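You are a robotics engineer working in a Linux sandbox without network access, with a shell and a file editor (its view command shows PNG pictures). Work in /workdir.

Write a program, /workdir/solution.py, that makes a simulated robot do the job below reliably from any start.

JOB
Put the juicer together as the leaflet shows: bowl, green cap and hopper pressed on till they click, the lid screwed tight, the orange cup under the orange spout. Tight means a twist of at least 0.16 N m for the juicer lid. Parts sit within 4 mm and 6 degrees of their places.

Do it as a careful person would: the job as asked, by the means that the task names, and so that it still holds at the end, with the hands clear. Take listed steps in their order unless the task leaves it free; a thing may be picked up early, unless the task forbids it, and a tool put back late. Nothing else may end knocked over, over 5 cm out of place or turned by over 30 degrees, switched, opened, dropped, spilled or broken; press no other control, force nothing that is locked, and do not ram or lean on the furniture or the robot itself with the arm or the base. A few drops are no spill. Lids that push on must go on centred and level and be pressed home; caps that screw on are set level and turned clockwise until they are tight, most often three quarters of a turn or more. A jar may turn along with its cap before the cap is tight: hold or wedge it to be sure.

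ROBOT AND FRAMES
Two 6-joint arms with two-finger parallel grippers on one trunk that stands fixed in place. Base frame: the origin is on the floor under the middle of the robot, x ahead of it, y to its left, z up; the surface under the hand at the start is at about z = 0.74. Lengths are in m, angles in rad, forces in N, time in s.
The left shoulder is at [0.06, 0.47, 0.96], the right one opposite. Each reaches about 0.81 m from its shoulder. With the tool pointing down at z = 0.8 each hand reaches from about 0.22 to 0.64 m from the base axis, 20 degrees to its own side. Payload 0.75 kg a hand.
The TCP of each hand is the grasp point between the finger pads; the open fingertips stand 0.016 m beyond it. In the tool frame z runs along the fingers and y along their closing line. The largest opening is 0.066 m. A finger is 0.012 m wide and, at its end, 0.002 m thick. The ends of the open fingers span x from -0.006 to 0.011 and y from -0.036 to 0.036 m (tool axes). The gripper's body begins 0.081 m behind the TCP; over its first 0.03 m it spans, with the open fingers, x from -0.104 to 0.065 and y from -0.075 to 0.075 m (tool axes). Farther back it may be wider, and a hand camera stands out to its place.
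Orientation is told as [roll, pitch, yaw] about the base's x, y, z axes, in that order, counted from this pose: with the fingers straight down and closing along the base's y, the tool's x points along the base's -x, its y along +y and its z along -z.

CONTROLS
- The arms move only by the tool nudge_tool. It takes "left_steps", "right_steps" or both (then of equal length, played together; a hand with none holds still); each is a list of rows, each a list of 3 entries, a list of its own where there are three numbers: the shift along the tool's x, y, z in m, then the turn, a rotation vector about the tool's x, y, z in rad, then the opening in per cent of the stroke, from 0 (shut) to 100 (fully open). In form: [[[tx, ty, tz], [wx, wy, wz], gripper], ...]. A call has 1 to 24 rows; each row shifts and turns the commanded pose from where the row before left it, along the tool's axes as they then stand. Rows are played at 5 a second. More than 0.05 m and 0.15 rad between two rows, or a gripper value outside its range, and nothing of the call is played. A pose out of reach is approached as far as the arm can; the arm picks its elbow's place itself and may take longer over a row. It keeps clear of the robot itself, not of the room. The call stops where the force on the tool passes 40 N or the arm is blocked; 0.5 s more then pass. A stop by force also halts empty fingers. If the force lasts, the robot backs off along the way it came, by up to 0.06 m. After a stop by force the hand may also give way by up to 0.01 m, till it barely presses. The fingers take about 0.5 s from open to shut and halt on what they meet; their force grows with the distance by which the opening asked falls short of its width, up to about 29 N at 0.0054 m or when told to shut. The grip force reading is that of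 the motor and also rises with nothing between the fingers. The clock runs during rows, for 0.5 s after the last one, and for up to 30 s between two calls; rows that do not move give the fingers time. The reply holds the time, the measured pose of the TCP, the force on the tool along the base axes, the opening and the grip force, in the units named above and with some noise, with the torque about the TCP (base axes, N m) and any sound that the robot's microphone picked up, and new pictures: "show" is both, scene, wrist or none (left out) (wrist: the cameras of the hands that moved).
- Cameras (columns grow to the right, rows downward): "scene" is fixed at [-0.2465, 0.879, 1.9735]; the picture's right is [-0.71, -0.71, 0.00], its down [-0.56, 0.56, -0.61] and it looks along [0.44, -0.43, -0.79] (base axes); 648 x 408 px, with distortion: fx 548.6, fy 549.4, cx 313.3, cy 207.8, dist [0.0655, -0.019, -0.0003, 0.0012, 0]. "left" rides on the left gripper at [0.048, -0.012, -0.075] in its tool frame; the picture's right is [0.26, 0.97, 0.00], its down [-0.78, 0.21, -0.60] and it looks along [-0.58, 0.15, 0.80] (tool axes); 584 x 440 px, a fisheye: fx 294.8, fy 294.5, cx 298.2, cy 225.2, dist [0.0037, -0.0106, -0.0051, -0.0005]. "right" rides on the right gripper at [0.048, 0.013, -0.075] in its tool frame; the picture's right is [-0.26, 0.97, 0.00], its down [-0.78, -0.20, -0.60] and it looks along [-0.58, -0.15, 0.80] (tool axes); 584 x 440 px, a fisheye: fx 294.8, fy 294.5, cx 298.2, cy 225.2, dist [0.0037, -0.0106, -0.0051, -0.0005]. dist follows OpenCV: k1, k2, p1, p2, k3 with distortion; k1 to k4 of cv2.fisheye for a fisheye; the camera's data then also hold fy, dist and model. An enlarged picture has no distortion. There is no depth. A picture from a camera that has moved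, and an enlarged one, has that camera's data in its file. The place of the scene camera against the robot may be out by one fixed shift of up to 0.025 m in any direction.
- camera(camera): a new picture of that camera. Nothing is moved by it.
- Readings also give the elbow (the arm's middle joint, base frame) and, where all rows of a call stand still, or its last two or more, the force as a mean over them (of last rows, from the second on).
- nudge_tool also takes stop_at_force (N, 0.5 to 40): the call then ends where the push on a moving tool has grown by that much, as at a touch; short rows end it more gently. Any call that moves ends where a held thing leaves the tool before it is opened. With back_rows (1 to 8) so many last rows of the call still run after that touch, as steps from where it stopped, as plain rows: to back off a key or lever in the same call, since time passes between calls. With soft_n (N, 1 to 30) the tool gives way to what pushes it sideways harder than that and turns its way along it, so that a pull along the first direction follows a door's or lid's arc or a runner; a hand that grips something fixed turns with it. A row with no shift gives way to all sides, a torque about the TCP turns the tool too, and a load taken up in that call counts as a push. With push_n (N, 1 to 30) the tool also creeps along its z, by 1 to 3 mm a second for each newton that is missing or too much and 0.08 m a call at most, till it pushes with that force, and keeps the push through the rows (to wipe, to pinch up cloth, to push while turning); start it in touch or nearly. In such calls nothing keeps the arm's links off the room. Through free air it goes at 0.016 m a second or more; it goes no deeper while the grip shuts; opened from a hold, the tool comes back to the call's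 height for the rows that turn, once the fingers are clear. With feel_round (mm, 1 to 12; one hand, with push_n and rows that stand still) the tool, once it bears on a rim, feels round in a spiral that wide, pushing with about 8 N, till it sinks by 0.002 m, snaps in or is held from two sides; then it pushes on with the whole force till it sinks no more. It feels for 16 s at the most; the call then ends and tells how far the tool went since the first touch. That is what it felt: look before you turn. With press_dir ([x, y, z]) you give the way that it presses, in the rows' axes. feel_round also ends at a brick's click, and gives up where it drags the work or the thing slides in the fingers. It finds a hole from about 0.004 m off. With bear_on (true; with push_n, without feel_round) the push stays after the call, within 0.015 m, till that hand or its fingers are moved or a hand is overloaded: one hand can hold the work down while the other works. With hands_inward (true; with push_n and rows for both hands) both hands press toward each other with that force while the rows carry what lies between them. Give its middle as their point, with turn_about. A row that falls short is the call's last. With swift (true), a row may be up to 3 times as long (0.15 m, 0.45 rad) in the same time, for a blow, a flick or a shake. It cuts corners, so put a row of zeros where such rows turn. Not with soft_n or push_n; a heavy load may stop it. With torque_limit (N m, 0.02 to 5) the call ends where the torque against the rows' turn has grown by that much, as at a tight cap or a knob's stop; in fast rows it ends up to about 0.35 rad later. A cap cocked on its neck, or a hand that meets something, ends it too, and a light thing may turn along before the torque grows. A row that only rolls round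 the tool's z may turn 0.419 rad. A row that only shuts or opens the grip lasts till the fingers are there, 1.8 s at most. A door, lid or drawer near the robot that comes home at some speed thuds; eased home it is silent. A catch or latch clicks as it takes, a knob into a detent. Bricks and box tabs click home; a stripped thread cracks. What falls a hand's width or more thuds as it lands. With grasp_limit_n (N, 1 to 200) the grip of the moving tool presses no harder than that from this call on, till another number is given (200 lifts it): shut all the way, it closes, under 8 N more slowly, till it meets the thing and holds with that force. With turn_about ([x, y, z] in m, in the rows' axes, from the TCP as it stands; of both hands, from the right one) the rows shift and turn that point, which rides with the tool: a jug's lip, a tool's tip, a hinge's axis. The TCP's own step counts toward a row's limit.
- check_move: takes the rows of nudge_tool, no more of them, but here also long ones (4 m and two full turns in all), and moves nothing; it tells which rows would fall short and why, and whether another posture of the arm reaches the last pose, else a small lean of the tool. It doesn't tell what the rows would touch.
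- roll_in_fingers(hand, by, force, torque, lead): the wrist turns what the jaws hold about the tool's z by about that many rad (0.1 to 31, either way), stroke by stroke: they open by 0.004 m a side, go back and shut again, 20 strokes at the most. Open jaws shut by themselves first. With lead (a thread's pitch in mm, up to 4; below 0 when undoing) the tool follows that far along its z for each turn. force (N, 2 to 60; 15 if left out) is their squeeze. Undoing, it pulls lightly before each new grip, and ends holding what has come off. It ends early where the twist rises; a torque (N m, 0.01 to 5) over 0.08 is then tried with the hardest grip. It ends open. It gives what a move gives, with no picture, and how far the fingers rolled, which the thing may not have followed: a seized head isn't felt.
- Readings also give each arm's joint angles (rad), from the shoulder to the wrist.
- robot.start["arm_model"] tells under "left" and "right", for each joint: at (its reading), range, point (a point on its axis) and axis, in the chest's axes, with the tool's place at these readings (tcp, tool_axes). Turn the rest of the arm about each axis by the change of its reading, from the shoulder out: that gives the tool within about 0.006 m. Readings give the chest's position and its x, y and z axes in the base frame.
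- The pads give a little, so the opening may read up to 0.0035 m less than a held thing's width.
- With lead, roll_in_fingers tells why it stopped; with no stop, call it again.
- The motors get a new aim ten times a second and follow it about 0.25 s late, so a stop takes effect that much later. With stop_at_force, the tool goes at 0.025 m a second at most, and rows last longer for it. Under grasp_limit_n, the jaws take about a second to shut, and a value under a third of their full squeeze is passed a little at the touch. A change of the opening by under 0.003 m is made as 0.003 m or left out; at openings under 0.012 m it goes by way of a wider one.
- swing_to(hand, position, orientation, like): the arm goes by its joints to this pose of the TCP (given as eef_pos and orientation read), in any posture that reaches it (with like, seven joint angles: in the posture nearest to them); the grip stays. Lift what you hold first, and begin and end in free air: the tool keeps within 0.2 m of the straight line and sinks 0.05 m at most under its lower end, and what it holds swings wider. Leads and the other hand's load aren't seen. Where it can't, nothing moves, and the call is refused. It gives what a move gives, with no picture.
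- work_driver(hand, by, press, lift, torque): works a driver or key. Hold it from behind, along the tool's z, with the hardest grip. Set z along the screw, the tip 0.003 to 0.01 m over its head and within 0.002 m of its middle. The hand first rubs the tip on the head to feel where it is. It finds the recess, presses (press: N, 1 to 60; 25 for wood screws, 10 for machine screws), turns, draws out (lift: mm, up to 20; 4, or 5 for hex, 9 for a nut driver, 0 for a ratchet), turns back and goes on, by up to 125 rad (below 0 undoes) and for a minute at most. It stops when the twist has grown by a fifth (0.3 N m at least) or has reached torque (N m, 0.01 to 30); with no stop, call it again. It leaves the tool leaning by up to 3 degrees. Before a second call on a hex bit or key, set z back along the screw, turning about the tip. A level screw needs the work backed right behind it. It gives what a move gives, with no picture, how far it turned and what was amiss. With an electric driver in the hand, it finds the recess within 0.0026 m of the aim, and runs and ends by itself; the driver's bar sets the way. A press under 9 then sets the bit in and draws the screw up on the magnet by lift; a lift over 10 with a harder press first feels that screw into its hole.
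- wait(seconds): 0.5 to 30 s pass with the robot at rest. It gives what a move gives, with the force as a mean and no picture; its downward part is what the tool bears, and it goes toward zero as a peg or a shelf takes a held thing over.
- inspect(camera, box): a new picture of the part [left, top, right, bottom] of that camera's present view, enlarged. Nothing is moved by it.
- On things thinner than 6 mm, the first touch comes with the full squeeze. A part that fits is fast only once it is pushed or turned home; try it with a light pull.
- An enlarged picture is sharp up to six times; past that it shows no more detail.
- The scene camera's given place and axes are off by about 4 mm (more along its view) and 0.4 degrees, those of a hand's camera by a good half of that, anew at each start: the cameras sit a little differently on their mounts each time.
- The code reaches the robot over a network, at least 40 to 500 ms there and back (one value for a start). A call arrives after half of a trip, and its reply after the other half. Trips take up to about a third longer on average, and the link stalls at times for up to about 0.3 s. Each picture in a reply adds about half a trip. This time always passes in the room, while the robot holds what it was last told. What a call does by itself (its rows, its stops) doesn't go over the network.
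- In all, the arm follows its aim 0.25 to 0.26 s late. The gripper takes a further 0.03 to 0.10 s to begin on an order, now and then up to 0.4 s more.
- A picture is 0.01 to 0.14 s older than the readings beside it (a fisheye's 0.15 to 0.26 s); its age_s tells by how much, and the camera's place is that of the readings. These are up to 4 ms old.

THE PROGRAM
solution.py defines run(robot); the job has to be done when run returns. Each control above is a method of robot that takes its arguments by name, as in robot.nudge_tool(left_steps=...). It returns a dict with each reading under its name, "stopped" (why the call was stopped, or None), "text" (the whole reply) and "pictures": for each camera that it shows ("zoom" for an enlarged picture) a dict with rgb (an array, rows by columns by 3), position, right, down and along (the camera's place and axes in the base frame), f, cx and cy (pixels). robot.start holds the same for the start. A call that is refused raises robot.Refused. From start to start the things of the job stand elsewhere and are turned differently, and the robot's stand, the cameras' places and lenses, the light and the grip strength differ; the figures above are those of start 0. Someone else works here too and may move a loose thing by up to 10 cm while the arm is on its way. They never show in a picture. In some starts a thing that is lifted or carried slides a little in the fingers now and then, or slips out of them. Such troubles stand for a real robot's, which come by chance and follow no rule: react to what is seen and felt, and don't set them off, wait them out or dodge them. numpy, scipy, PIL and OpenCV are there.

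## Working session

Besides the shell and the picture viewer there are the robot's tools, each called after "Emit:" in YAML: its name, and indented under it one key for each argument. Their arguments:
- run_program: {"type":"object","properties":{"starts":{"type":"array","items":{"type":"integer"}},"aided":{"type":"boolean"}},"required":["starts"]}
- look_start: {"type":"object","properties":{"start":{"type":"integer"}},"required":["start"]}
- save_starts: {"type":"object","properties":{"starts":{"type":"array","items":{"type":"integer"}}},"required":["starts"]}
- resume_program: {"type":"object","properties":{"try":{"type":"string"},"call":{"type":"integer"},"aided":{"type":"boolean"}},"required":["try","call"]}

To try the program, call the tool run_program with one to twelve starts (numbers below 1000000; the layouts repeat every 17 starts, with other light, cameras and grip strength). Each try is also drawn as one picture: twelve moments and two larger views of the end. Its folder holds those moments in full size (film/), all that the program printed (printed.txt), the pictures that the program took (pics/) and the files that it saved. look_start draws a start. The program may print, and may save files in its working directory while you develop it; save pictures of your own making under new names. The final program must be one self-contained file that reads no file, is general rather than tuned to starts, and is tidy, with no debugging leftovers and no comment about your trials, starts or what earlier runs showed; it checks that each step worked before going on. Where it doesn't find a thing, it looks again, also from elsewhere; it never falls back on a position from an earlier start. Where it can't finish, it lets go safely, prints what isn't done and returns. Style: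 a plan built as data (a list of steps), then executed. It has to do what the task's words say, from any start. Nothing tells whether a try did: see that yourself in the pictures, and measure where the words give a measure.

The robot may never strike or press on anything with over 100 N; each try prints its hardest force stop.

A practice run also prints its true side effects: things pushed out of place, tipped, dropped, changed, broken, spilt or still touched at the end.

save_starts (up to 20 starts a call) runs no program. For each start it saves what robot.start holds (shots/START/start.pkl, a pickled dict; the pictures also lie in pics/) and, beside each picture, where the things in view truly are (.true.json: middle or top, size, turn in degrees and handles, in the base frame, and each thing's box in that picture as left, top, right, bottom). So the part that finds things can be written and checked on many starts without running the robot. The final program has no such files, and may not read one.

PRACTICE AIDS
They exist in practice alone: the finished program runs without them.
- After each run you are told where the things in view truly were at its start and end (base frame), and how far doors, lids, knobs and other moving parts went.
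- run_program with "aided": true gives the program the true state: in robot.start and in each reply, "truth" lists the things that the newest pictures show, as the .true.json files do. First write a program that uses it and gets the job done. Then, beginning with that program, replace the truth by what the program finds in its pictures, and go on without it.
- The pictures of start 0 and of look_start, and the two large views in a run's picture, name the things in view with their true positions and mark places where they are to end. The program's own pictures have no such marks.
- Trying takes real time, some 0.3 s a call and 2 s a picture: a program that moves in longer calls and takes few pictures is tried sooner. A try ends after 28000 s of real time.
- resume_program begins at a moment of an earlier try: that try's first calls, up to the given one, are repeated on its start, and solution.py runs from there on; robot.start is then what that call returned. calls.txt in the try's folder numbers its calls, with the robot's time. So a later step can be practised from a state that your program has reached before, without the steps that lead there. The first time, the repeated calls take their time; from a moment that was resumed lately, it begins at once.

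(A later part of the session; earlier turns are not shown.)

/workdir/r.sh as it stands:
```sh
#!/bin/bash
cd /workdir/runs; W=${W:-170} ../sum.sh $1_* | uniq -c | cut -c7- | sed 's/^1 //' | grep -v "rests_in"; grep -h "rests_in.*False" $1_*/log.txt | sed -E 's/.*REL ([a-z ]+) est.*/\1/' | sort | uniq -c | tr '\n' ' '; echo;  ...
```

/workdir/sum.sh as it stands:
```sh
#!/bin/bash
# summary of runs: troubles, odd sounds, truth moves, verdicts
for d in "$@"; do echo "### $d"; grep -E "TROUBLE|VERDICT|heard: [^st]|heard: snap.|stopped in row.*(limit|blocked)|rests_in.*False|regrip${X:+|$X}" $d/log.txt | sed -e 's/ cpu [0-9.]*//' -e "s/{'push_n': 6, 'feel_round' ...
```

View /workdir/runs/050_start64/o/018_seek_leaflet.jpg

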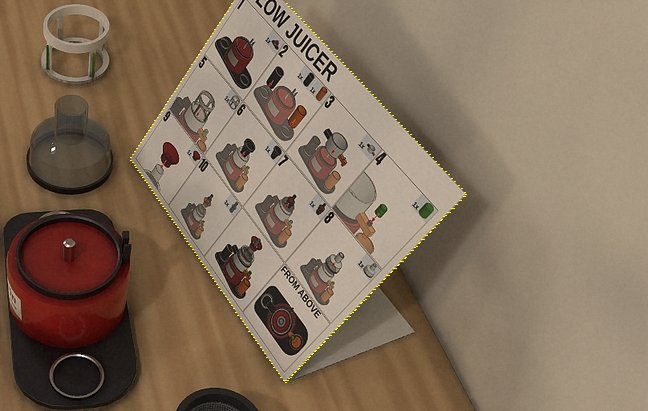

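Emit:
run_program:
  starts: [68,69,70,71,72,73,74,75]
  aided: true

```text
start 68: the program ran to its end; ended at 655 s after 482 calls; force stops 0; side effects: none; picture: runs/051_start68/film.png
truly, at the start (base frame, m): juicer base middle [0.459, 0.206, 0.802], turned -2.0 degrees; juice cup middle [0.324, 0.031, 0.779], turned 159.0 degrees; pulp cup middle [0.317, -0.076, 0.779], turned -30.0 degrees; wiper frame middle [0.658, 0.704, 0.775], turned -154.0 degrees; juicer strainer middle [0.559, -0.015, 0.782], turned -88.0 degrees; juicer auger middle [0.449, 0.015, 0.787], turned -95.0 degrees; food pusher middle [0.343, -0.195, 0.786], turned -55.0 degrees; juicer bowl middle [0.375, 0.602, 0.77], turned -76.0 degrees; drip stop cap middle [0.458, -0.198, 0.751], turned -151.0 degrees; juicer lid middle [0.598, 0.482, 0.792], turned 166.0 degrees; juicer hopper middle [0.58, -0.209, 0.758], turned -85.0 degrees
truly, at the end (base frame, m): juicer base middle [0.459, 0.206, 0.802], turned -2.0 degrees; juice cup middle [0.578, 0.201, 0.791], turned -158.0 degrees; pulp cup middle [0.343, 0.21, 0.791], turned 28.0 degrees; wiper frame middle [0.459, 0.206, 0.875], turned -125.0 degrees; juicer strainer middle [0.459, 0.207, 0.883], turned -97.0 degrees; juicer auger middle [0.459, 0.207, 0.891], turned -81.0 degrees; food pusher middle [0.46, 0.205, 0.995], turned -10.0 degrees; juicer bowl middle [0.462, 0.218, 0.865], turned -2.0 degrees; drip stop cap middle [0.551, 0.203, 0.874], turned -29.0 degrees; juicer lid middle [0.459, 0.206, 0.938], turned 106.0 degrees; juicer hopper middle [0.459, 0.206, 0.997], turned 6.0 degrees
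The juicer is put together.

start 69: the program ran to its end; ended at 754 s after 462 calls; force stops 0; side effects: none; picture: runs/051_start69/film.png
truly, at the start (base frame, m): juicer base middle [0.468, 0.276, 0.802], turned 177.0 degrees; juice cup middle [0.359, -0.018, 0.779], turned 17.0 degrees; pulp cup middle [0.433, -0.268, 0.779], turned 125.0 degrees; wiper frame middle [0.652, 0.679, 0.775], turned 0.0 degrees; juicer strainer middle [0.578, 0.072, 0.782], turned 118.0 degrees; juicer auger middle [0.315, -0.114, 0.787], turned -127.0 degrees; food pusher middle [0.444, 0.028, 0.786], turned 16.0 degrees; juicer bowl middle [0.397, 0.642, 0.77], turned -87.0 degrees; drip stop cap middle [0.457, -0.084, 0.751], turned 49.0 degrees; juicer lid middle [0.576, 0.492, 0.792], turned -19.0 degrees; juicer hopper middle [0.614, -0.13, 0.758], turned 23.0 degrees
truly, at the end (base frame, m): juicer base middle [0.468, 0.276, 0.802], turned 177.0 degrees; juice cup middle [0.352, 0.283, 0.791], turned 87.0 degrees; pulp cup middle [0.587, 0.27, 0.791], turned -157.0 degrees; wiper frame middle [0.467, 0.277, 0.875], turned 55.0 degrees; juicer strainer middle [0.468, 0.277, 0.883], turned -174.0 degrees; juicer auger middle [0.469, 0.277, 0.891], turned -99.0 degrees; food pusher middle [0.468, 0.277, 0.995], turned 27.0 degrees; juicer bowl middle [0.464, 0.264, 0.865], turned 177.0 degrees; drip stop cap middle [0.376, 0.281, 0.874], turned 140.0 degrees; juicer lid middle [0.468, 0.276, 0.938], turned -65.0 degrees; juicer hopper middle [0.468, 0.276, 0.997], turned 63.0 degrees
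cap: the cap is not in the fingers
The juicer is put together.

start 70: the program ran to its end; ended at 750 s after 519 calls; force stops 0; side effects: none; picture: runs/051_start70/film.png
truly, at the start (base frame, m): juicer base middle [0.397, 0.1, 0.802], turned -90.0 degrees; juice cup middle [0.241, -0.283, 0.779], turned 111.0 degrees; pulp cup middle [0.368, -0.376, 0.779], turned 58.0 degrees; wiper frame middle [0.543, 0.502, 0.775], turned -5.0 degrees; juicer strainer middle [0.364, -0.256, 0.782], turned -95.0 degrees; juicer auger middle [0.253, -0.415, 0.787], turned -158.0 degrees; food pusher middle [0.245, 0.027, 0.786], turned -33.0 degrees; juicer bowl middle [0.28, 0.401, 0.77], turned -74.0 degrees; drip stop cap middle [0.271, 0.176, 0.751], turned 21.0 degrees; juicer lid middle [0.472, 0.345, 0.792], turned -176.0 degrees; juicer hopper middle [0.522, -0.228, 0.758], turned -106.0 degrees
truly, at the end (base frame, m): juicer base middle [0.397, 0.1, 0.802], turned -90.0 degrees; juice cup middle [0.397, -0.02, 0.791], turned 61.0 degrees; pulp cup middle [0.398, 0.217, 0.791], turned 14.0 degrees; wiper frame middle [0.397, 0.099, 0.875], turned -51.0 degrees; juicer strainer middle [0.398, 0.1, 0.883], turned -64.0 degrees; juicer auger middle [0.398, 0.101, 0.891], turned -99.0 degrees; food pusher middle [0.398, 0.099, 0.995], turned -63.0 degrees; juicer bowl middle [0.409, 0.097, 0.865], turned -90.0 degrees; drip stop cap middle [0.396, 0.008, 0.874], turned 54.0 degrees; juicer lid middle [0.397, 0.1, 0.938], turned 128.0 degrees; juicer hopper middle [0.397, 0.1, 0.997], turned -16.0 degrees; white bake box lid flap middle [0.357, -1.043, 0.741], turned to 0.0 degrees (shut 90.0, open 0.0); white bake box lid middle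 [0.357, -1.144, 0.741], turned to 0.0 degrees (shut 90.0, open 0.0); white bake box left lid wing middle [0.261, -1.141, 0.741], turned to 0.0 degrees (shut 90.0, open 0.0); white bake box right lid wing middle [0.453, -1.141, 0.741], turned to 0.0 degrees (shut 90.0, open 0.0)
truly, parts that move: white bake box lid flap turns from 90 (shut) to 0 (open) degrees: 0 at the start, 0 to 0 on the way, 0 at the end; white bake box lid turns from 90 (shut) to 0 (open) degrees: 0 at the start, 0 to 0 on the way, 0 at the end; white bake box right lid wing turns from 90 (shut) to 0 (open) degrees: 0 at the start, 0 to 0 on the way, 0 at the end; white bake box left lid wing turns from 90 (shut) to 0 (open) degrees: 0 at the start, 0 to 0 on the way, 0 at the end
The juicer is put together.

start 71: the program ran to its end; ended at 539 s after 425 calls; force stops 0; side effects: none; picture: runs/051_start71/film.png
truly, at the start (base frame, m): juicer base middle [0.346, 0.349, 0.802], turned -4.0 degrees; juice cup middle [0.363, -0.088, 0.779], turned 126.0 degrees; pulp cup middle [0.238, -0.048, 0.779], turned 116.0 degrees; wiper frame middle [0.433, 0.765, 0.775], turned 45.0 degrees; juicer strainer middle [0.409, 0.091, 0.782], turned 107.0 degrees; juicer auger middle [0.282, 0.175, 0.787], turned -178.0 degrees; food pusher middle [0.383, 0.204, 0.786], turned 29.0 degrees; juicer bowl middle [0.255, 0.634, 0.77], turned 94.0 degrees; drip stop cap middle [0.452, 0.201, 0.751], turned -76.0 degrees; juicer lid middle [0.495, 0.551, 0.792], turned 107.0 degrees; juicer hopper middle [0.567, -0.096, 0.758], turned -133.0 degrees; juicer leaflet middle [0.721, 0.245, 0.873], turned -88.0 degrees
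truly, at the end (base frame, m): juicer base middle [0.346, 0.348, 0.802], turned -4.0 degrees; juice cup middle [0.465, 0.341, 0.791], turned 38.0 degrees; pulp cup middle [0.228, 0.356, 0.791], turned 101.0 degrees; wiper frame middle [0.345, 0.348, 0.875], turned -21.0 degrees; juicer strainer middle [0.348, 0.349, 0.883], turned 117.0 degrees; juicer auger middle [0.347, 0.349, 0.891], turned -151.0 degrees; food pusher middle [0.345, 0.347, 0.995], turned 42.0 degrees; juicer bowl middle [0.35, 0.36, 0.865], turned -4.0 degrees; drip stop cap middle [0.438, 0.342, 0.874], turned -32.0 degrees; juicer lid middle [0.346, 0.348, 0.938], turned 44.0 degrees; juicer hopper middle [0.346, 0.348, 0.997], turned -36.0 degrees
hopper: the right arm was stopped in row 21 (right hand): the held thing left the tool
The juicer is put together.

start 72: the program ran to its end; ended at 583 s after 421 calls; force stops 0; side effects: none; picture: runs/051_start72/film.png
truly, at the start (base frame, m): juicer base middle [0.465, 0.301, 0.802], turned -90.0 degrees; juice cup middle [0.313, 0.404, 0.779], turned 40.0 degrees; pulp cup middle [0.277, -0.057, 0.779], turned -163.0 degrees; wiper frame middle [0.515, 0.7, 0.775], turned 141.0 degrees; juicer strainer middle [0.627, 0.056, 0.782], turned 97.0 degrees; juicer auger middle [0.351, 0.046, 0.787], turned -48.0 degrees; food pusher middle [0.485, 0.084, 0.786], turned 74.0 degrees; juicer bowl middle [0.3, 0.626, 0.77], turned 93.0 degrees; drip stop cap middle [0.44, -0.178, 0.751], turned -28.0 degrees; juicer lid middle [0.525, 0.544, 0.792], turned -90.0 degrees; juicer hopper middle [0.626, -0.091, 0.758], turned 43.0 degrees
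truly, at the end (base frame, m): juicer base middle [0.465, 0.301, 0.802], turned -90.0 degrees; juice cup middle [0.467, 0.183, 0.791], turned -5.0 degrees; pulp cup middle [0.466, 0.418, 0.791], turned -133.0 degrees; wiper frame middle [0.466, 0.301, 0.875], turned 92.0 degrees; juicer strainer middle [0.466, 0.301, 0.883], turned -160.0 degrees; juicer auger middle [0.464, 0.301, 0.891], turned -17.0 degrees; food pusher middle [0.466, 0.301, 0.995], turned 105.0 degrees; juicer bowl middle [0.477, 0.298, 0.865], turned -90.0 degrees; drip stop cap middle [0.466, 0.209, 0.874], turned -62.0 degrees; juicer lid middle [0.465, 0.301, 0.938], turned -149.0 degrees; juicer hopper middle [0.465, 0.301, 0.997], turned 105.0 degrees
The juicer is put together.

start 73: the program ran to its end; ended at 1181 s after 645 calls; force stops 0; side effects: none; picture: runs/051_start73/film.png
truly, at the start (base frame, m): juicer base middle [0.478, 0.297, 0.802], turned -92.0 degrees; juice cup middle [0.327, 0.181, 0.779], turned 43.0 degrees; pulp cup middle [0.464, -0.247, 0.779], turned 115.0 degrees; wiper frame middle [0.63, 0.726, 0.775], turned -92.0 degrees; juicer strainer middle [0.574, 0.053, 0.782], turned 15.0 degrees; juicer auger middle [0.463, 0.032, 0.787], turned -167.0 degrees; food pusher middle [0.41, -0.117, 0.786], turned 107.0 degrees; juicer bowl middle [0.432, 0.707, 0.77], turned 89.0 degrees; drip stop cap middle [0.343, 0.431, 0.751], turned 91.0 degrees; juicer lid middle [0.63, 0.561, 0.792], turned 99.0 degrees; juicer hopper middle [0.663, -0.136, 0.758], turned 137.0 degrees
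truly, at the end (base frame, m): juicer base middle [0.478, 0.297, 0.802], turned -92.0 degrees; juice cup middle [0.473, 0.177, 0.791], turned 26.0 degrees; pulp cup middle [0.484, 0.414, 0.791], turned 107.0 degrees; wiper frame middle [0.48, 0.298, 0.875], turned 179.0 degrees; juicer strainer middle [0.479, 0.296, 0.883], turned 93.0 degrees; juicer auger middle [0.479, 0.296, 0.891], turned -134.0 degrees; food pusher middle [0.478, 0.295, 0.995], turned 152.0 degrees; juicer bowl middle [0.49, 0.293, 0.865], turned -93.0 degrees; drip stop cap middle [0.474, 0.205, 0.874], turned 9.0 degrees; juicer lid middle [0.478, 0.297, 0.938], turned 37.0 degrees; juicer hopper middle [0.478, 0.297, 0.997], turned -143.0 degrees
strainer: the strainer is not in the fingers
strainer: the strainer is not where it was
strainer: the left arm was stopped in row 5 (left hand): the held thing left the tool
The juicer is put together.

start 74: the program ran to its end; ended at 669 s after 434 calls; force stops 0; side effects: none; picture: runs/051_start74/film.png
truly, at the start (base frame, m): juicer base middle [0.395, 0.204, 0.802], turned 174.0 degrees; juice cup middle [0.27, -0.086, 0.779], turned 43.0 degrees; pulp cup middle [0.313, -0.241, 0.779], turned -165.0 degrees; wiper frame middle [0.626, 0.701, 0.775], turned 9.0 degrees; juicer strainer middle [0.514, 0.022, 0.782], turned -32.0 degrees; juicer auger middle [0.317, 0.05, 0.787], turned -81.0 degrees; food pusher middle [0.368, -0.105, 0.786], turned -79.0 degrees; juicer bowl middle [0.314, 0.582, 0.77], turned -82.0 degrees; drip stop cap middle [0.452, -0.089, 0.751], turned 68.0 degrees; juicer lid middle [0.568, 0.52, 0.792], turned -121.0 degrees; juicer hopper middle [0.533, -0.192, 0.758], turned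 -145.0 degrees
truly, at the end (base frame, m): juicer base middle [0.395, 0.204, 0.802], turned 174.0 degrees; juice cup middle [0.278, 0.214, 0.791], turned 127.0 degrees; pulp cup middle [0.513, 0.192, 0.791], turned -126.0 degrees; wiper frame middle [0.394, 0.206, 0.875], turned 34.0 degrees; juicer strainer middle [0.394, 0.205, 0.883], turned 39.0 degrees; juicer auger middle [0.394, 0.206, 0.891], turned -58.0 degrees; food pusher middle [0.394, 0.204, 0.995], turned -54.0 degrees; juicer bowl middle [0.391, 0.193, 0.865], turned 175.0 degrees; drip stop cap middle [0.303, 0.212, 0.874], turned 122.0 degrees; juicer lid middle [0.395, 0.204, 0.938], turned 177.0 degrees; juicer hopper middle [0.395, 0.204, 0.997], turned -152.0 degrees
The juicer is put together.

start 75: the program ran to its end; ended at 701 s after 431 calls; force stops 0; side effects: none; picture: runs/051_start75/film.png
truly, at the start (base frame, m): juicer base middle [0.447, 0.2, 0.802], turned -90.0 degrees; juice cup middle [0.308, -0.044, 0.779], turned -32.0 degrees; pulp cup middle [0.314, -0.181, 0.779], turned 107.0 degrees; wiper frame middle [0.669, 0.512, 0.775], turned -91.0 degrees; juicer strainer middle [0.446, -0.098, 0.782], turned -179.0 degrees; juicer auger middle [0.577, 0.115, 0.787], turned 82.0 degrees; food pusher middle [0.32, 0.149, 0.786], turned -113.0 degrees; juicer bowl middle [0.284, 0.493, 0.77], turned -90.0 degrees; drip stop cap middle [0.389, -0.003, 0.751], turned -92.0 degrees; juicer lid middle [0.494, 0.449, 0.792], turned -87.0 degrees; juicer hopper middle [0.453, -0.314, 0.758], turned 1.0 degrees
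truly, at the end (base frame, m): juicer base middle [0.447, 0.2, 0.802], turned -90.0 degrees; juice cup middle [0.447, 0.082, 0.791], turned -46.0 degrees; pulp cup middle [0.448, 0.318, 0.791], turned 136.0 degrees; wiper frame middle [0.447, 0.2, 0.875], turned 146.0 degrees; juicer strainer middle [0.448, 0.2, 0.883], turned 179.0 degrees; juicer auger middle [0.446, 0.2, 0.891], turned 51.0 degrees; food pusher middle [0.448, 0.201, 0.995], turned -115.0 degrees; juicer bowl middle [0.459, 0.197, 0.865], turned -90.0 degrees; drip stop cap middle [0.447, 0.108, 0.874], turned -150.0 degrees; juicer lid middle [0.447, 0.2, 0.938], turned -147.0 degrees; juicer hopper middle [0.447, 0.2, 0.997], turned 13.0 degrees
pulp cup: the pulp cup is not where it was
The juicer is put together.
```

```bash
/workdir/r.sh 051
```

```text
### 051_start68
   [189 t=246.7] feel: [-0.0008, 0.0005, -0.0031] | heard: snap | stopped in row 6 (left hand): it sank and bears again, or is held from two sides; the commanded pose is 
VERDICT OK [] snaps 3 t 655.2 
### 051_start69
!! cap the cap is not in the fingers
VERDICT OK [] snaps 3 t 753.0 
### 051_start70
VERDICT OK [] snaps 3 t 749.5 
### 051_start71
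!! hopper the right arm was stopped in row 21 (right hand): the held thing left the tool
VERDICT OK [] snaps 3 t 539.2 
### 051_start72
VERDICT OK [] snaps 3 t 582.5 
### 051_start73
!! strainer the strainer is not in the fingers
!! strainer the strainer is not where it was
!! strainer the left arm was stopped in row 5 (left hand): the held thing left the tool
VERDICT OK [] snaps 3 t 1180.5 
### 051_start74
VERDICT OK [] snaps 3 t 669.0 
### 051_start75
!! pulp cup the pulp cup is not where it was
VERDICT OK [] snaps 3 t 700.3 
      3 cap       1 hopper       1 juice cup       1 wiper 
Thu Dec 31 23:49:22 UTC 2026
```

```bash
cd /workdir; cat solution.py; cd runs; grep -B7 -A12 -m1 "TROUBLE" 051_start69/log.txt | cut -c1-150; echo; grep -nE "TROUBLE|TRUTH|plan_route|scan |pick \[|heard" 051_start73/log.txt | awk '/strainer the strainer is not in/{f=1} f' | head -34 | cut -c1-170
```

```text
import sys; sys.path.insert(0,'/workdir/dev')
import dbg
def run(robot): dbg.run(robot)
   [153] sight cap 0.88 n=182 d=[-4.1  2.  -1.4] [ 0.  -0.2 -0.1]
   [154] review strainer 0.85 n=362 d=[ 0.9 -1.2 -2.2] [ 0.  0. -0.]
   [154] review hopper 0.75 n=353 d=[ 0.1 -1.3 -1. ] [ 0.  0. -0.]
   [154] review pusher 0.86 n=236 d=[-0.9  0.7 -0.6] [0.  0.1 0. ]
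   [156] sight cap 0.93 n=182 d=[-1.  -1.2 -0.2] [ 0.1 -0.1 -0.1]
   TRUTH pusher [0.444, 0.028, 0.786] -> [0.448, 0.02, 0.788] yaw 16.0->17.0 tilt 11
   TRUTH pusher [0.448, 0.019, 0.788] -> [0.444, 0.029, 0.786] yaw 17.0->16.0 tilt 0
!! TROUBLE cap the cap is not in the fingers
  recover [163 t=268.4] cpu 0.0 
== cap call 163 t=268.4
   [167] seek cap 0.88 n=85 d=[-0.6  1.4 -2. ] [ 0.1  0.  -0. ]
  seek [167 t=277.4] cpu 0.4 cap False merit 0.52 score 0.88 share 1.00
   [168] seek cap 0.85 n=85 d=[ 1.1 -5.5 -4.2] [-0.7 -0.3 -0.1]
   [169] seek cap 0.79 n=94 d=[ 0.6 -2.5  3.8] [ 2.3 -1.2  0. ]
   [170] seek cap 0.66 n=93 d=[ 4.5 -0.8  2.9] [  5.6 -11.9  -0.7]
   [171] seek cap 0.55 n=98 d=[ 7.5 -4.8  1.3] [-24.5  -1.1  -0.1]
   [172] seek cap 0.54 n=94 d=[-0.8  2.3  4.5] [ 5.8 -1.1 -0.1]
   [173] seek cap 0.55 n=100 d=[ 1.5 -4.7 -0.3] [-23.3  -0.4  -0. ]
  seek [173 t=277.4] cpu 3.9 cap True merit 0.50 score 0.79 share 1.00
  scan [173 t=277.4] cpu 4.4 missing ['cap'] cap [3, -6]

229:!! TROUBLE strainer the strainer is not in the fingers
230:   TRUTH strainer [0.456, 0.277, 0.956] -> [0.471, 0.292, 0.941] yaw 82.0->96.0 tilt 67
238:  plan_route [269 t=484.6] cpu 2.4 left cost 2.18 direct True tilt 12 target [477.7 297.  840.3] 0
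240:!! TROUBLE strainer the strainer is not where it was
257:  scan [285 t=499.4] cpu 6.3 missing ['strainer'] stra [-3, 5, -57] tilt 5/67
264:  scan [291 t=518.8] cpu 5.3 missing ['strainer'] stra [149, 63, -167] tilt 84/67
265:   TRUTH strainer [0.471, 0.292, 0.941] -> [0.592, 0.028, 0.789] yaw 96.0->180.0 tilt 89
266:   [292 t=530.0] {} heard: thud
267:   TRUTH strainer [0.592, 0.028, 0.789] -> [0.535, 0.053, 0.777] yaw 180.0->-103.0 tilt 72
269:   TRUTH strainer [0.535, 0.053, 0.777] -> [0.543, 0.052, 0.776] yaw -103.0->-134.0 tilt 73
273:  scan [295 t=530.0] cpu 4.0 missing ['strainer'] stra [77, 303, -2] tilt 84/73
288:  scan [310 t=543.8] cpu 6.8 missing ['strainer'] stra [1, -6, -2] tilt 72/73
300:  scan [321 t=563.8] cpu 7.7 missing [] stra [4, -4, 0] tilt 73/73
302:  plan_route [321 t=563.8] cpu 1.1 right cost 3.21 direct False tilt 27 target [500. -60. 740.] 0
308:  pick [335 t=608.7] cpu 1.5 w 0.0078 f 32.9
310:  plan_route [335 t=608.7] cpu 1.5 right cost 3.03 direct False tilt 26 target [360.  60. 740.] 0
316:  plan_route [345 t=635.6] cpu 0.6 left cost 1.33 direct True tilt 12 target [477.8 296.9 840.3] 0
322:  pick [357 t=660.2] cpu 1.8 w 0.0088 f 32.9
324:  plan_route [357 t=660.2] cpu 0.0 left cost 0.60 direct True tilt 9 target [477.8 296.9 840.3] 0
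327:!! TROUBLE strainer the left arm was stopped in row 5 (left hand): the held thing left the tool
344:  scan [375 t=672.3] cpu 6.2 missing ['strainer'] stra [-1, 1, -1] tilt 13/12
368:  scan [398 t=690.3] cpu 13.8 missing [] stra [-2, 4, -2] tilt 13/12
370:  plan_route [398 t=690.3] cpu 0.7 left cost 1.37 direct True tilt 12 target [477.8 296.9 840.3] 0
374:  pick [409 t=739.1] cpu 1.2 w 0.009 f 33.3
376:  plan_route [409 t=739.1] cpu 0.0 left cost 1.56 direct True tilt 16 target [477.8 296.9 840.3] 0
391:  plan_route [428 t=767.5] cpu 0.0 left cost 0.29 direct True tilt 12 target [478.1 297.  844. ] 0
398:  pick [443 t=790.2] cpu 1.9 w 0.019 f 32.8
400:  plan_route [443 t=790.2] cpu 0.0 left cost 0.05 direct True tilt 12 target [478.1 297.  844. ] 0
415:  plan_route [461 t=819.1] cpu 0.4 left cost 1.72 direct False tilt 12 target [500. 700. 740.] 0
421:  pick [474 t=840.7] cpu 1.8 w 0.0449 f 33.0
423:  plan_route [474 t=840.7] cpu 0.1 left cost 1.54 direct False tilt 12 target [500. 700. 740.] 0
428:  plan_route [483 t=862.5] cpu 0.0 left cost 0.00 direct True tilt 0 target [478.2 296.9 885.2] 0
432:  pick [496 t=881.4] cpu 1.2 w 0.0449 f 33.0
434:  plan_route [496 t=881.4] cpu 0.0 left cost 0.00 direct True tilt 1 target [478.2 296.9 885.2] 0
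```

```bash
cd /workdir/dev; wc -l head.txt geo.py parts.py vis.py find.py kin.py arm.py bench.py plan.py job.py; cat build.py; cat ../r.sh; cat ../sum.sh; ls /workdir/runs | tail -5
```

```text
    6 head.txt
  241 geo.py
   67 parts.py
  175 vis.py
   97 find.py
   57 kin.py
  350 arm.py
  331 bench.py
  224 plan.py
  380 job.py
 1928 total
import re
head=open('/workdir/dev/head.txt').read()
parts=[]
for m in 'geo parts vis find kin arm bench plan job'.split():
    s=open(f'/workdir/dev/{m}.py').read()
    s=re.sub(r'^from (geo|parts|vis|find|kin|arm|bench|plan) import \*\n+','',s)
    parts.append(s.strip('\n'))
open('/workdir/solution.py','w').write(head+'\n\n\n'.join(parts)+'\n')
#!/bin/bash
cd /workdir/runs; W=${W:-170} ../sum.sh $1_* | uniq -c | cut -c7- | sed 's/^1 //' | grep -v "rests_in"; grep -h "rests_in.*False" $1_*/log.txt | sed -E 's/.*REL ([a-z ]+) est.*/\1/' | sort | uniq -c | tr '\n' ' '; echo; date
#!/bin/bash
# summary of runs: troubles, odd sounds, truth moves, verdicts
for d in "$@"; do echo "### $d"; grep -E "TROUBLE|VERDICT|heard: [^st]|heard: snap.|stopped in row.*(limit|blocked)|rests_in.*False|regrip${X:+|$X}" $d/log.txt | sed -e 's/ cpu [0-9.]*//' -e "s/{'push_n': 6, 'feel_round': 4} the left tool went since the first touch/feel/" -e 's/!! TROUBLE/!!/' | uniq -c | sed 's/^ *1 //' | cut -c1-${W:-150}; grep -A12 Traceback $d/printed.txt | tail -5; done
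051_start71
051_start72
051_start73
051_start74
051_start75
```

```bash
cd /workdir/dev; cat head.txt; cat job.py
```

```text
"""Puts the juicer together as its leaflet shows.

PLAN lists the steps. Every part is found by its colour and fitted by its edges to a model of
its shape; the same fits tell where the hands truly are and how a part lies in the fingers.
The left arm assembles, the right arm hands over what the left one cannot reach.
"""
from plan import *


# -------------------------------------------------------------------- the job

Step = namedtuple("Step", "part seat entry fastening")


def step_of(part, x, z, entry, fastening=None):
    return Step(part, frame((x * MM, 0, z * MM)), entry * MM, fastening)


# The leaflet's steps: each part's seat on the base, and how far over the seat it is free of the rest (mm).
PLAN = [
    step_of("juice cup", 118.1, 12, 7),
    step_of("pulp cup", -118.1, 12, 7),
    step_of("bowl", 0, 95.2, 30, "click"),
    step_of("cap", 92, 123, 9, "click"),
    step_of("wiper", 0, 100.3, 55),
    step_of("strainer", 0, 100.3, 25),
    step_of("auger", 0, 104, 22),
    step_of("lid", 0, 145.2, 10, "screw"),
    step_of("hopper", 0, 238.2, 12, "click"),
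    step_of("pusher", 0, 208.2, 45),
]

# How far from its seat a part may rest before it is fastened: sideways and upward (m), and by its tilt (rad).
RESTS = {None: (0.005, 0.004, 0.09), "click": (0.003, 0.005, 0.09), "screw": (0.003, 0.007, 0.09)}
CREEP = 0.00245
TWIST = 0.3
WRIST_END = 2.8


# Taking up and setting down.

def holds(arm):
    """Finds how the load lies in the fingers, and tells whether it is still there; a thin wall can only be seen."""
    width = arm.manner.width * MM
    if abs(arm.width - width) > 0.0045:
        return False
    return arm.check_hold() or width > 0.005


def need_hold(arm):
    if not holds(arm):
        raise Trouble("the %s is not in the fingers" % arm.load)


def approach(bench, arm, name, grasp):
    """Aims from close by and goes the last stretch slowly; friction or a touch may stop that, and then it aims again."""
    def poses():
        return pick_poses(name, bench.poses[name], grasp)
    arm.settle(poses()[1], 0.002)
    for force in (13, 20, 27):
        bench.sight(arm, name)
        arm.settle(poses()[1], 0.001)
        with suppress(Trouble):
            return arm.line(poses()[0], stop_at_force=force)
        arm.settle(poses()[1], 0.002)
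    raise Trouble("something is in the way of the fingers")


def pick(bench, move, name):
    """Takes up a part, unless it turns out to stand so far off that the move has to be planned anew."""
    arm, grip, planned = move.arm, move.grip, bench.poses[name]
    bench.park(bench.other(arm))
    arm.opening = grip.opening * MM
    bench.travel(arm, arm.solve(pick_poses(name, planned, move.grasp)[2]))
    if not arm.calibrated:
        arm.calibrate()
    bench.sight(arm, name, 0.011, 0.06)
    bench.review(planned[:3, 3], name)
    if np.abs(bench.poses[name] - planned)[:3, 3].max() > 0.02:
        return
    approach(bench, arm, name, move.grasp)
    arm.grip(0, grasp_limit_n=grip.force)
    arm.load, arm.hold, arm.manner = name, inv(arm.pose) @ bench.poses.pop(name), grip
    bench.last_seen.pop(name, None)
    arm.line(raised(arm.pose, 0.04), 0.01)
    need_hold(arm)


def lower(arm, tool, touch=True, **options):
    """Lets the load down toward the hand's pose tool and, if it is to touch, a little farther."""
    height = arm.pose[2, 3] - tool[2, 3]
    while True:
        stopped = arm.push(6, int(np.clip(max(height, 0) / CREEP + 5 * touch, 1, 24)), **options)
        before, height = height, arm.pose[2, 3] - tool[2, 3]
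        if stopped or height < 0.003 or before - height < (0.03 if options else 0.004):
            return


def let_go(arm):
    """Opens the fingers and draws them back."""
    arm.grip(arm.manner.opening * MM)
    arm.load = None
    arm.line(place_poses(arm.pose, 0)[2], 0.012)


def set_down(bench, arm, target):
    name = arm.load
    bench.travel(arm, arm.solve(raised(target @ inv(arm.hold), 0.04)))
    need_hold(arm)
    bench.review(target[:3, 3])
    arm.settle(raised(target @ inv(arm.hold), 0.018), 0.003)
    lower(arm, raised(target @ inv(arm.hold), -0.01))
    bench.poses[name] = frame((arm.pose @ arm.hold - target)[:3, 3] * (1, 1, 0)) @ target
    let_go(arm)
    if slope_of(target) > FALLEN:
        bench.drop(name, target)


# Putting on.

def over(bench, seat, height):
    """The left hand's pose that has its load so high over a seat."""
    return raised(bench.poses["base"] @ seat @ inv(bench.left.hold), height)


def misfit(bench, seat, pose):
    """How far a pose is from a seat: sideways and upward (m), and by its tilt (rad)."""
    error = inv(bench.poses["base"] @ seat) @ pose
    return np.linalg.norm(error[:2, 3]), error[2, 3], slope_of(error)


def rests_in(bench, step, seat, pose):
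    return np.less(misfit(bench, seat, pose), RESTS[step.fastening]).all()


def offer(bench, step, seat):
    """Brings the load to just over its seat."""
    arm, clear = bench.left, max(bench.top() + 0.025 - seat[2, 3], step.entry + 0.04)
    bench.travel(arm, bench.vantage(arm, over(bench, seat, clear)))
    need_hold(arm)
    bench.sight(arm, "base", 0.006, 0.04)
    arm.settle(over(bench, seat, clear), 0.003)
    arm.line(over(bench, seat, step.entry + 0.028))
    need_hold(arm)
    if bench.sees_juicer(arm, arm.pose):
        bench.sight(arm, "base")
    arm.descend(over(bench, seat, step.entry + 0.003))


def insert(bench, step, seat):
    """Lets the load into its seat; if it catches, aims anew where it is seen to be off, or else feels for the way in."""
    arm, short, options = bench.left, bench.left.manner.short * MM, {}
    for _ in range(5):
        lower(arm, over(bench, seat, short), not short, **options)
        need_hold(arm)
        aside, height, _ = misfit(bench, seat, arm.pose @ arm.hold)
        if rests_in(bench, step, raised(seat, short), arm.pose @ arm.hold):
            if short and height < short - 0.002:
                arm.line(raised(arm.pose, short - height))
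            return
        options = dict(feel_round=4) if aside < 0.002 and not options else {}
        if not options:
            arm.line(over(bench, seat, height + 0.02), 0.01)
            need_hold(arm)
            arm.descend(over(bench, seat, height + 0.003))
    raise Trouble("the %s doesn't go into its seat" % step.part)


def regrip(arm):
    """Turns the open hand back and takes the lid again, centred and gently so as not to pry the bowl loose."""
    held = arm.hold
    arm.grip(STROKE)
    lid = arm.pose @ held
    arm.play(arm.straight(arm.pose, lid @ turn(2.75) @ inv(held), 0.02)
             + arm.straight(lid @ turn(2.75) @ inv(held), lid @ turn(5.5) @ inv(held), 0.02), 0.03)
    arm.hold = inv(arm.pose) @ lid
    arm.check_hold()
    arm.settle(frame((arm.pose @ arm.hold)[:3, 3] - (arm.pose @ held)[:3, 3]) @ arm.pose)
    arm.grip(0, grasp_limit_n=5)
    arm.grip(0, grasp_limit_n=200)
    arm.hold = held


def screw(arm):
    """Turns the lid clockwise, pressing lightly, until the twist stops it twice running; backs out if it is cocked."""
    axis = apply(arm.hold, (0, 0, arm.manner.height * MM - PAD[2])).tolist()
    turned, stops = 0, 0
    while stops < 2 and turned < 16:
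        before, angle = arm.angles[5], 0.04 if stops else 0.1
        rows = min(int((WRIST_END + 0.1 - before) / angle), 8 if stops else 16)
        if rows < 3:
            regrip(arm)
            continue
        stopped = arm.nudge([arm.row(turn(angle))] * rows, push_n=6, torque_limit=TWIST, turn_about=axis)
        arm.take_up_strain()
        turned += arm.angles[5] - before
        stops = stops + 1 if stopped and "torque" in stopped else 0
    if turned < 1.5:
        arm.nudge([arm.row(turn(-0.1))] * (int(turned / 0.1) + 2), push_n=2, turn_about=axis)
    if not 1.5 <= turned < 16:
        raise Trouble("the lid's thread did not take")


def bear_down(arm, forces, travel):
    """Presses harder and harder until there is a click or the hand has gone down by more than travel."""
    snaps, height = arm.link.snaps, arm.pose[2, 3]
    for force in forces:
        if arm.link.snaps == snaps and height - arm.pose[2, 3] < travel:
            arm.push(force, 7 if force == forces[0] else 4)


def install(bench, step, target):
    """Puts the load in its seat, screws it on or presses it home as far as the grip allows, and lets go."""
    arm = bench.left
    if step.fastening == "screw":
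        target = target @ turn(arm.solve(target @ inv(arm.hold))[5] + WRIST_END - 0.1)
    seat = inv(bench.poses["base"]) @ target
    offer(bench, step, seat)
    snaps = bench.link.snaps
    insert(bench, step, seat)
    if step.fastening == "screw":
        screw(arm)
    elif step.fastening == "click" and not arm.manner.offset:
        arm.grip(0, grasp_limit_n=200)
        bear_down(arm, (8, 12, 16, 20, 24), 0.005)
    if step.fastening == "click" and bench.link.snaps > snaps:
        bench.clicked.add(step.part)
    bench.fitted[step.part] = seat
    let_go(arm)
    if step.fastening != "screw" and step.part not in bench.clicked:
        examine(bench, step)


def look_in_seat(bench, step, seat):
    """Where a part is seen, in its seat or caught over it; None if it isn't."""
    arm = bench.left
    view, eye = bench.sight(arm, "base", 0.002, 0.02), inv(arm.camera)
    others = placed([thing for thing in bench.things() if thing[0] is not SHAPES[step.part]], eye)
    best = None
    for height, tilt in [(0, 0.02)] + [(height, 0.06) for height in np.arange(0, step.entry + 0.005, 0.012)]:
        prior = eye @ raised(bench.poses["base"] @ seat, height)
        found = fit(view, [(SHAPES[step.part], np.eye(4))], prior, doubt(prior, tilt / 15, tilt), arm.blockers() + others)
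        if best is None or found.score > best.score + 0.05:
            best = found
        if best.score > 0.6:
            break
    return arm.camera @ best.pose if best.score >= FAIR else None


def examine(bench, step):
    """Looks whether a part that has been let go sits in its place; if not, it counts as loose again."""
    pose = look_in_seat(bench, step, bench.fitted[step.part])
    if pose is None or not rests_in(bench, step, bench.fitted[step.part], pose):
        del bench.fitted[step.part]
        if pose is None:
            raise bench.drop(step.part, bench.poses["base"] @ step.seat)
        bench.poses[step.part] = pose
        raise Trouble("the %s sits badly" % step.part)


# Pressing home.

def unlatched(bench):
    """How many of the parts that have been put on still have to click, or have to click again."""
    return len(set(bench.fitted) & set(PRESSES)) - bench.link.snaps + bench.link.pops


def press(bench, name):
    """Presses a part home with the fingertips; tells whether it clicked."""
    arm, snaps = bench.left, bench.link.snaps
    spot, relative = plan_press(bench, name)

    def poses():
        base = bench.poses["base"]
        return press_poses(base @ relative, apply(base @ bench.fitted[name], SKINS[name])[:, 2].max())
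    arm.opening = spot[3] * MM
    bench.travel(arm, arm.solve(poses()[2]))
    bench.sight(arm, "base", 0.002, 0.02)
    arm.settle(poses()[1], 0.001)
    arm.line(poses()[0])
    bear_down(arm, (8, 15, 21, 26, 30, 30), 0.016)
    if bench.link.snaps > snaps:
        bench.clicked.add(name)
    else:
        bench.pressed_in_vain.append(spot)
    arm.line(poses()[0])
    arm.line(poses()[2])
    return bench.link.snaps > snaps


def latch(bench, step):
    """Presses home what was heard to come loose, most likely the bowl, and then the step's own part."""
    if len(bench.clicked) > bench.link.snaps - bench.link.pops:
        if not any(press(bench, name) for name in ("bowl", "bowl", "bowl", "hopper", "cap") if name in bench.clicked):
            raise Trouble("the part that came loose did not click again")
    elif not press(bench, step.part):
        examine(bench, step)
        raise Trouble("the %s did not click" % step.part)


# Working through the plan.

def recover(bench, step):
    """Sorts out what the hands still hold after a trouble."""
    for arm in bench.arms:
        if arm.load:
            arm.grip(0)
        if arm.load and (step.part in bench.fitted or not holds(arm)):
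            last = arm.pose @ arm.hold
            let_go(arm)
            if step.part not in bench.fitted:
                bench.drop(step.part, last)
                pose = look_in_seat(bench, step, step.seat) if misfit(bench, step.seat, last)[0] < 0.03 else None
                if pose is not None:
                    bench.poses[step.part] = pose
                    bench.confirm(step.part)


def advance(bench, step):
    """Takes the next action that a step needs; tells whether the step is done."""
    holder = next((arm for arm in bench.arms if arm.load), None)
    if bench.missing:
        bench.survey()
    elif not bench.anchored:
        bench.anchor()
    elif step.part not in bench.fitted:
        move, direct = plan_route(bench, step, holder)
        if not holder:
            pick(bench, move, step.part)
        elif direct:
            install(bench, step, move.target)
        else:
            set_down(bench, holder, move.target)
    elif unlatched(bench) > 0:
        latch(bench, step)
    else:
        return True
    return False


def carry_out(bench, step):
    """Works at a step until it is done, through a few troubles."""
    troubles, sorted_out = 0, 0
    for _ in range(40):
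        try:
            if sorted_out < troubles:
                recover(bench, step)
                sorted_out = troubles
            if advance(bench, step):
                return
        except Trouble as trouble:
            print("%s: %s" % (step.part, trouble))
            troubles += 1
            if troubles == 10:
                break
    raise Trouble("too many troubles")


def withdraw(bench, arm):
    """Puts down what the hand still holds, and takes it out of the way."""
    if arm.load:
        move = plan_move(bench, arm, arm.load, None, sum(free_spots(bench, arm.load, arm), []))
        try:
            if move.cost < np.inf:
                set_down(bench, arm, move.target)
        finally:
            if arm.load:
                lower(arm, raised(arm.pose, TABLE_Z - (arm.pose @ arm.hold)[2, 3]))
                let_go(arm)
    bench.park(arm)


def run(robot):
    bench, todo = Bench(robot), list(PLAN)
    try:
        while todo:
            carry_out(bench, todo[0])
            todo.pop(0)
        print("The juicer is put together.")
    except Trouble as trouble:
        print("Not done (%s): %s" % (trouble, ", ".join(step.part for step in todo)))
    for arm in bench.arms:
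        try:
            withdraw(bench, arm)
        except Trouble as trouble:
            print("The %s hand stays where it is: %s" % (arm.hand, trouble))
```

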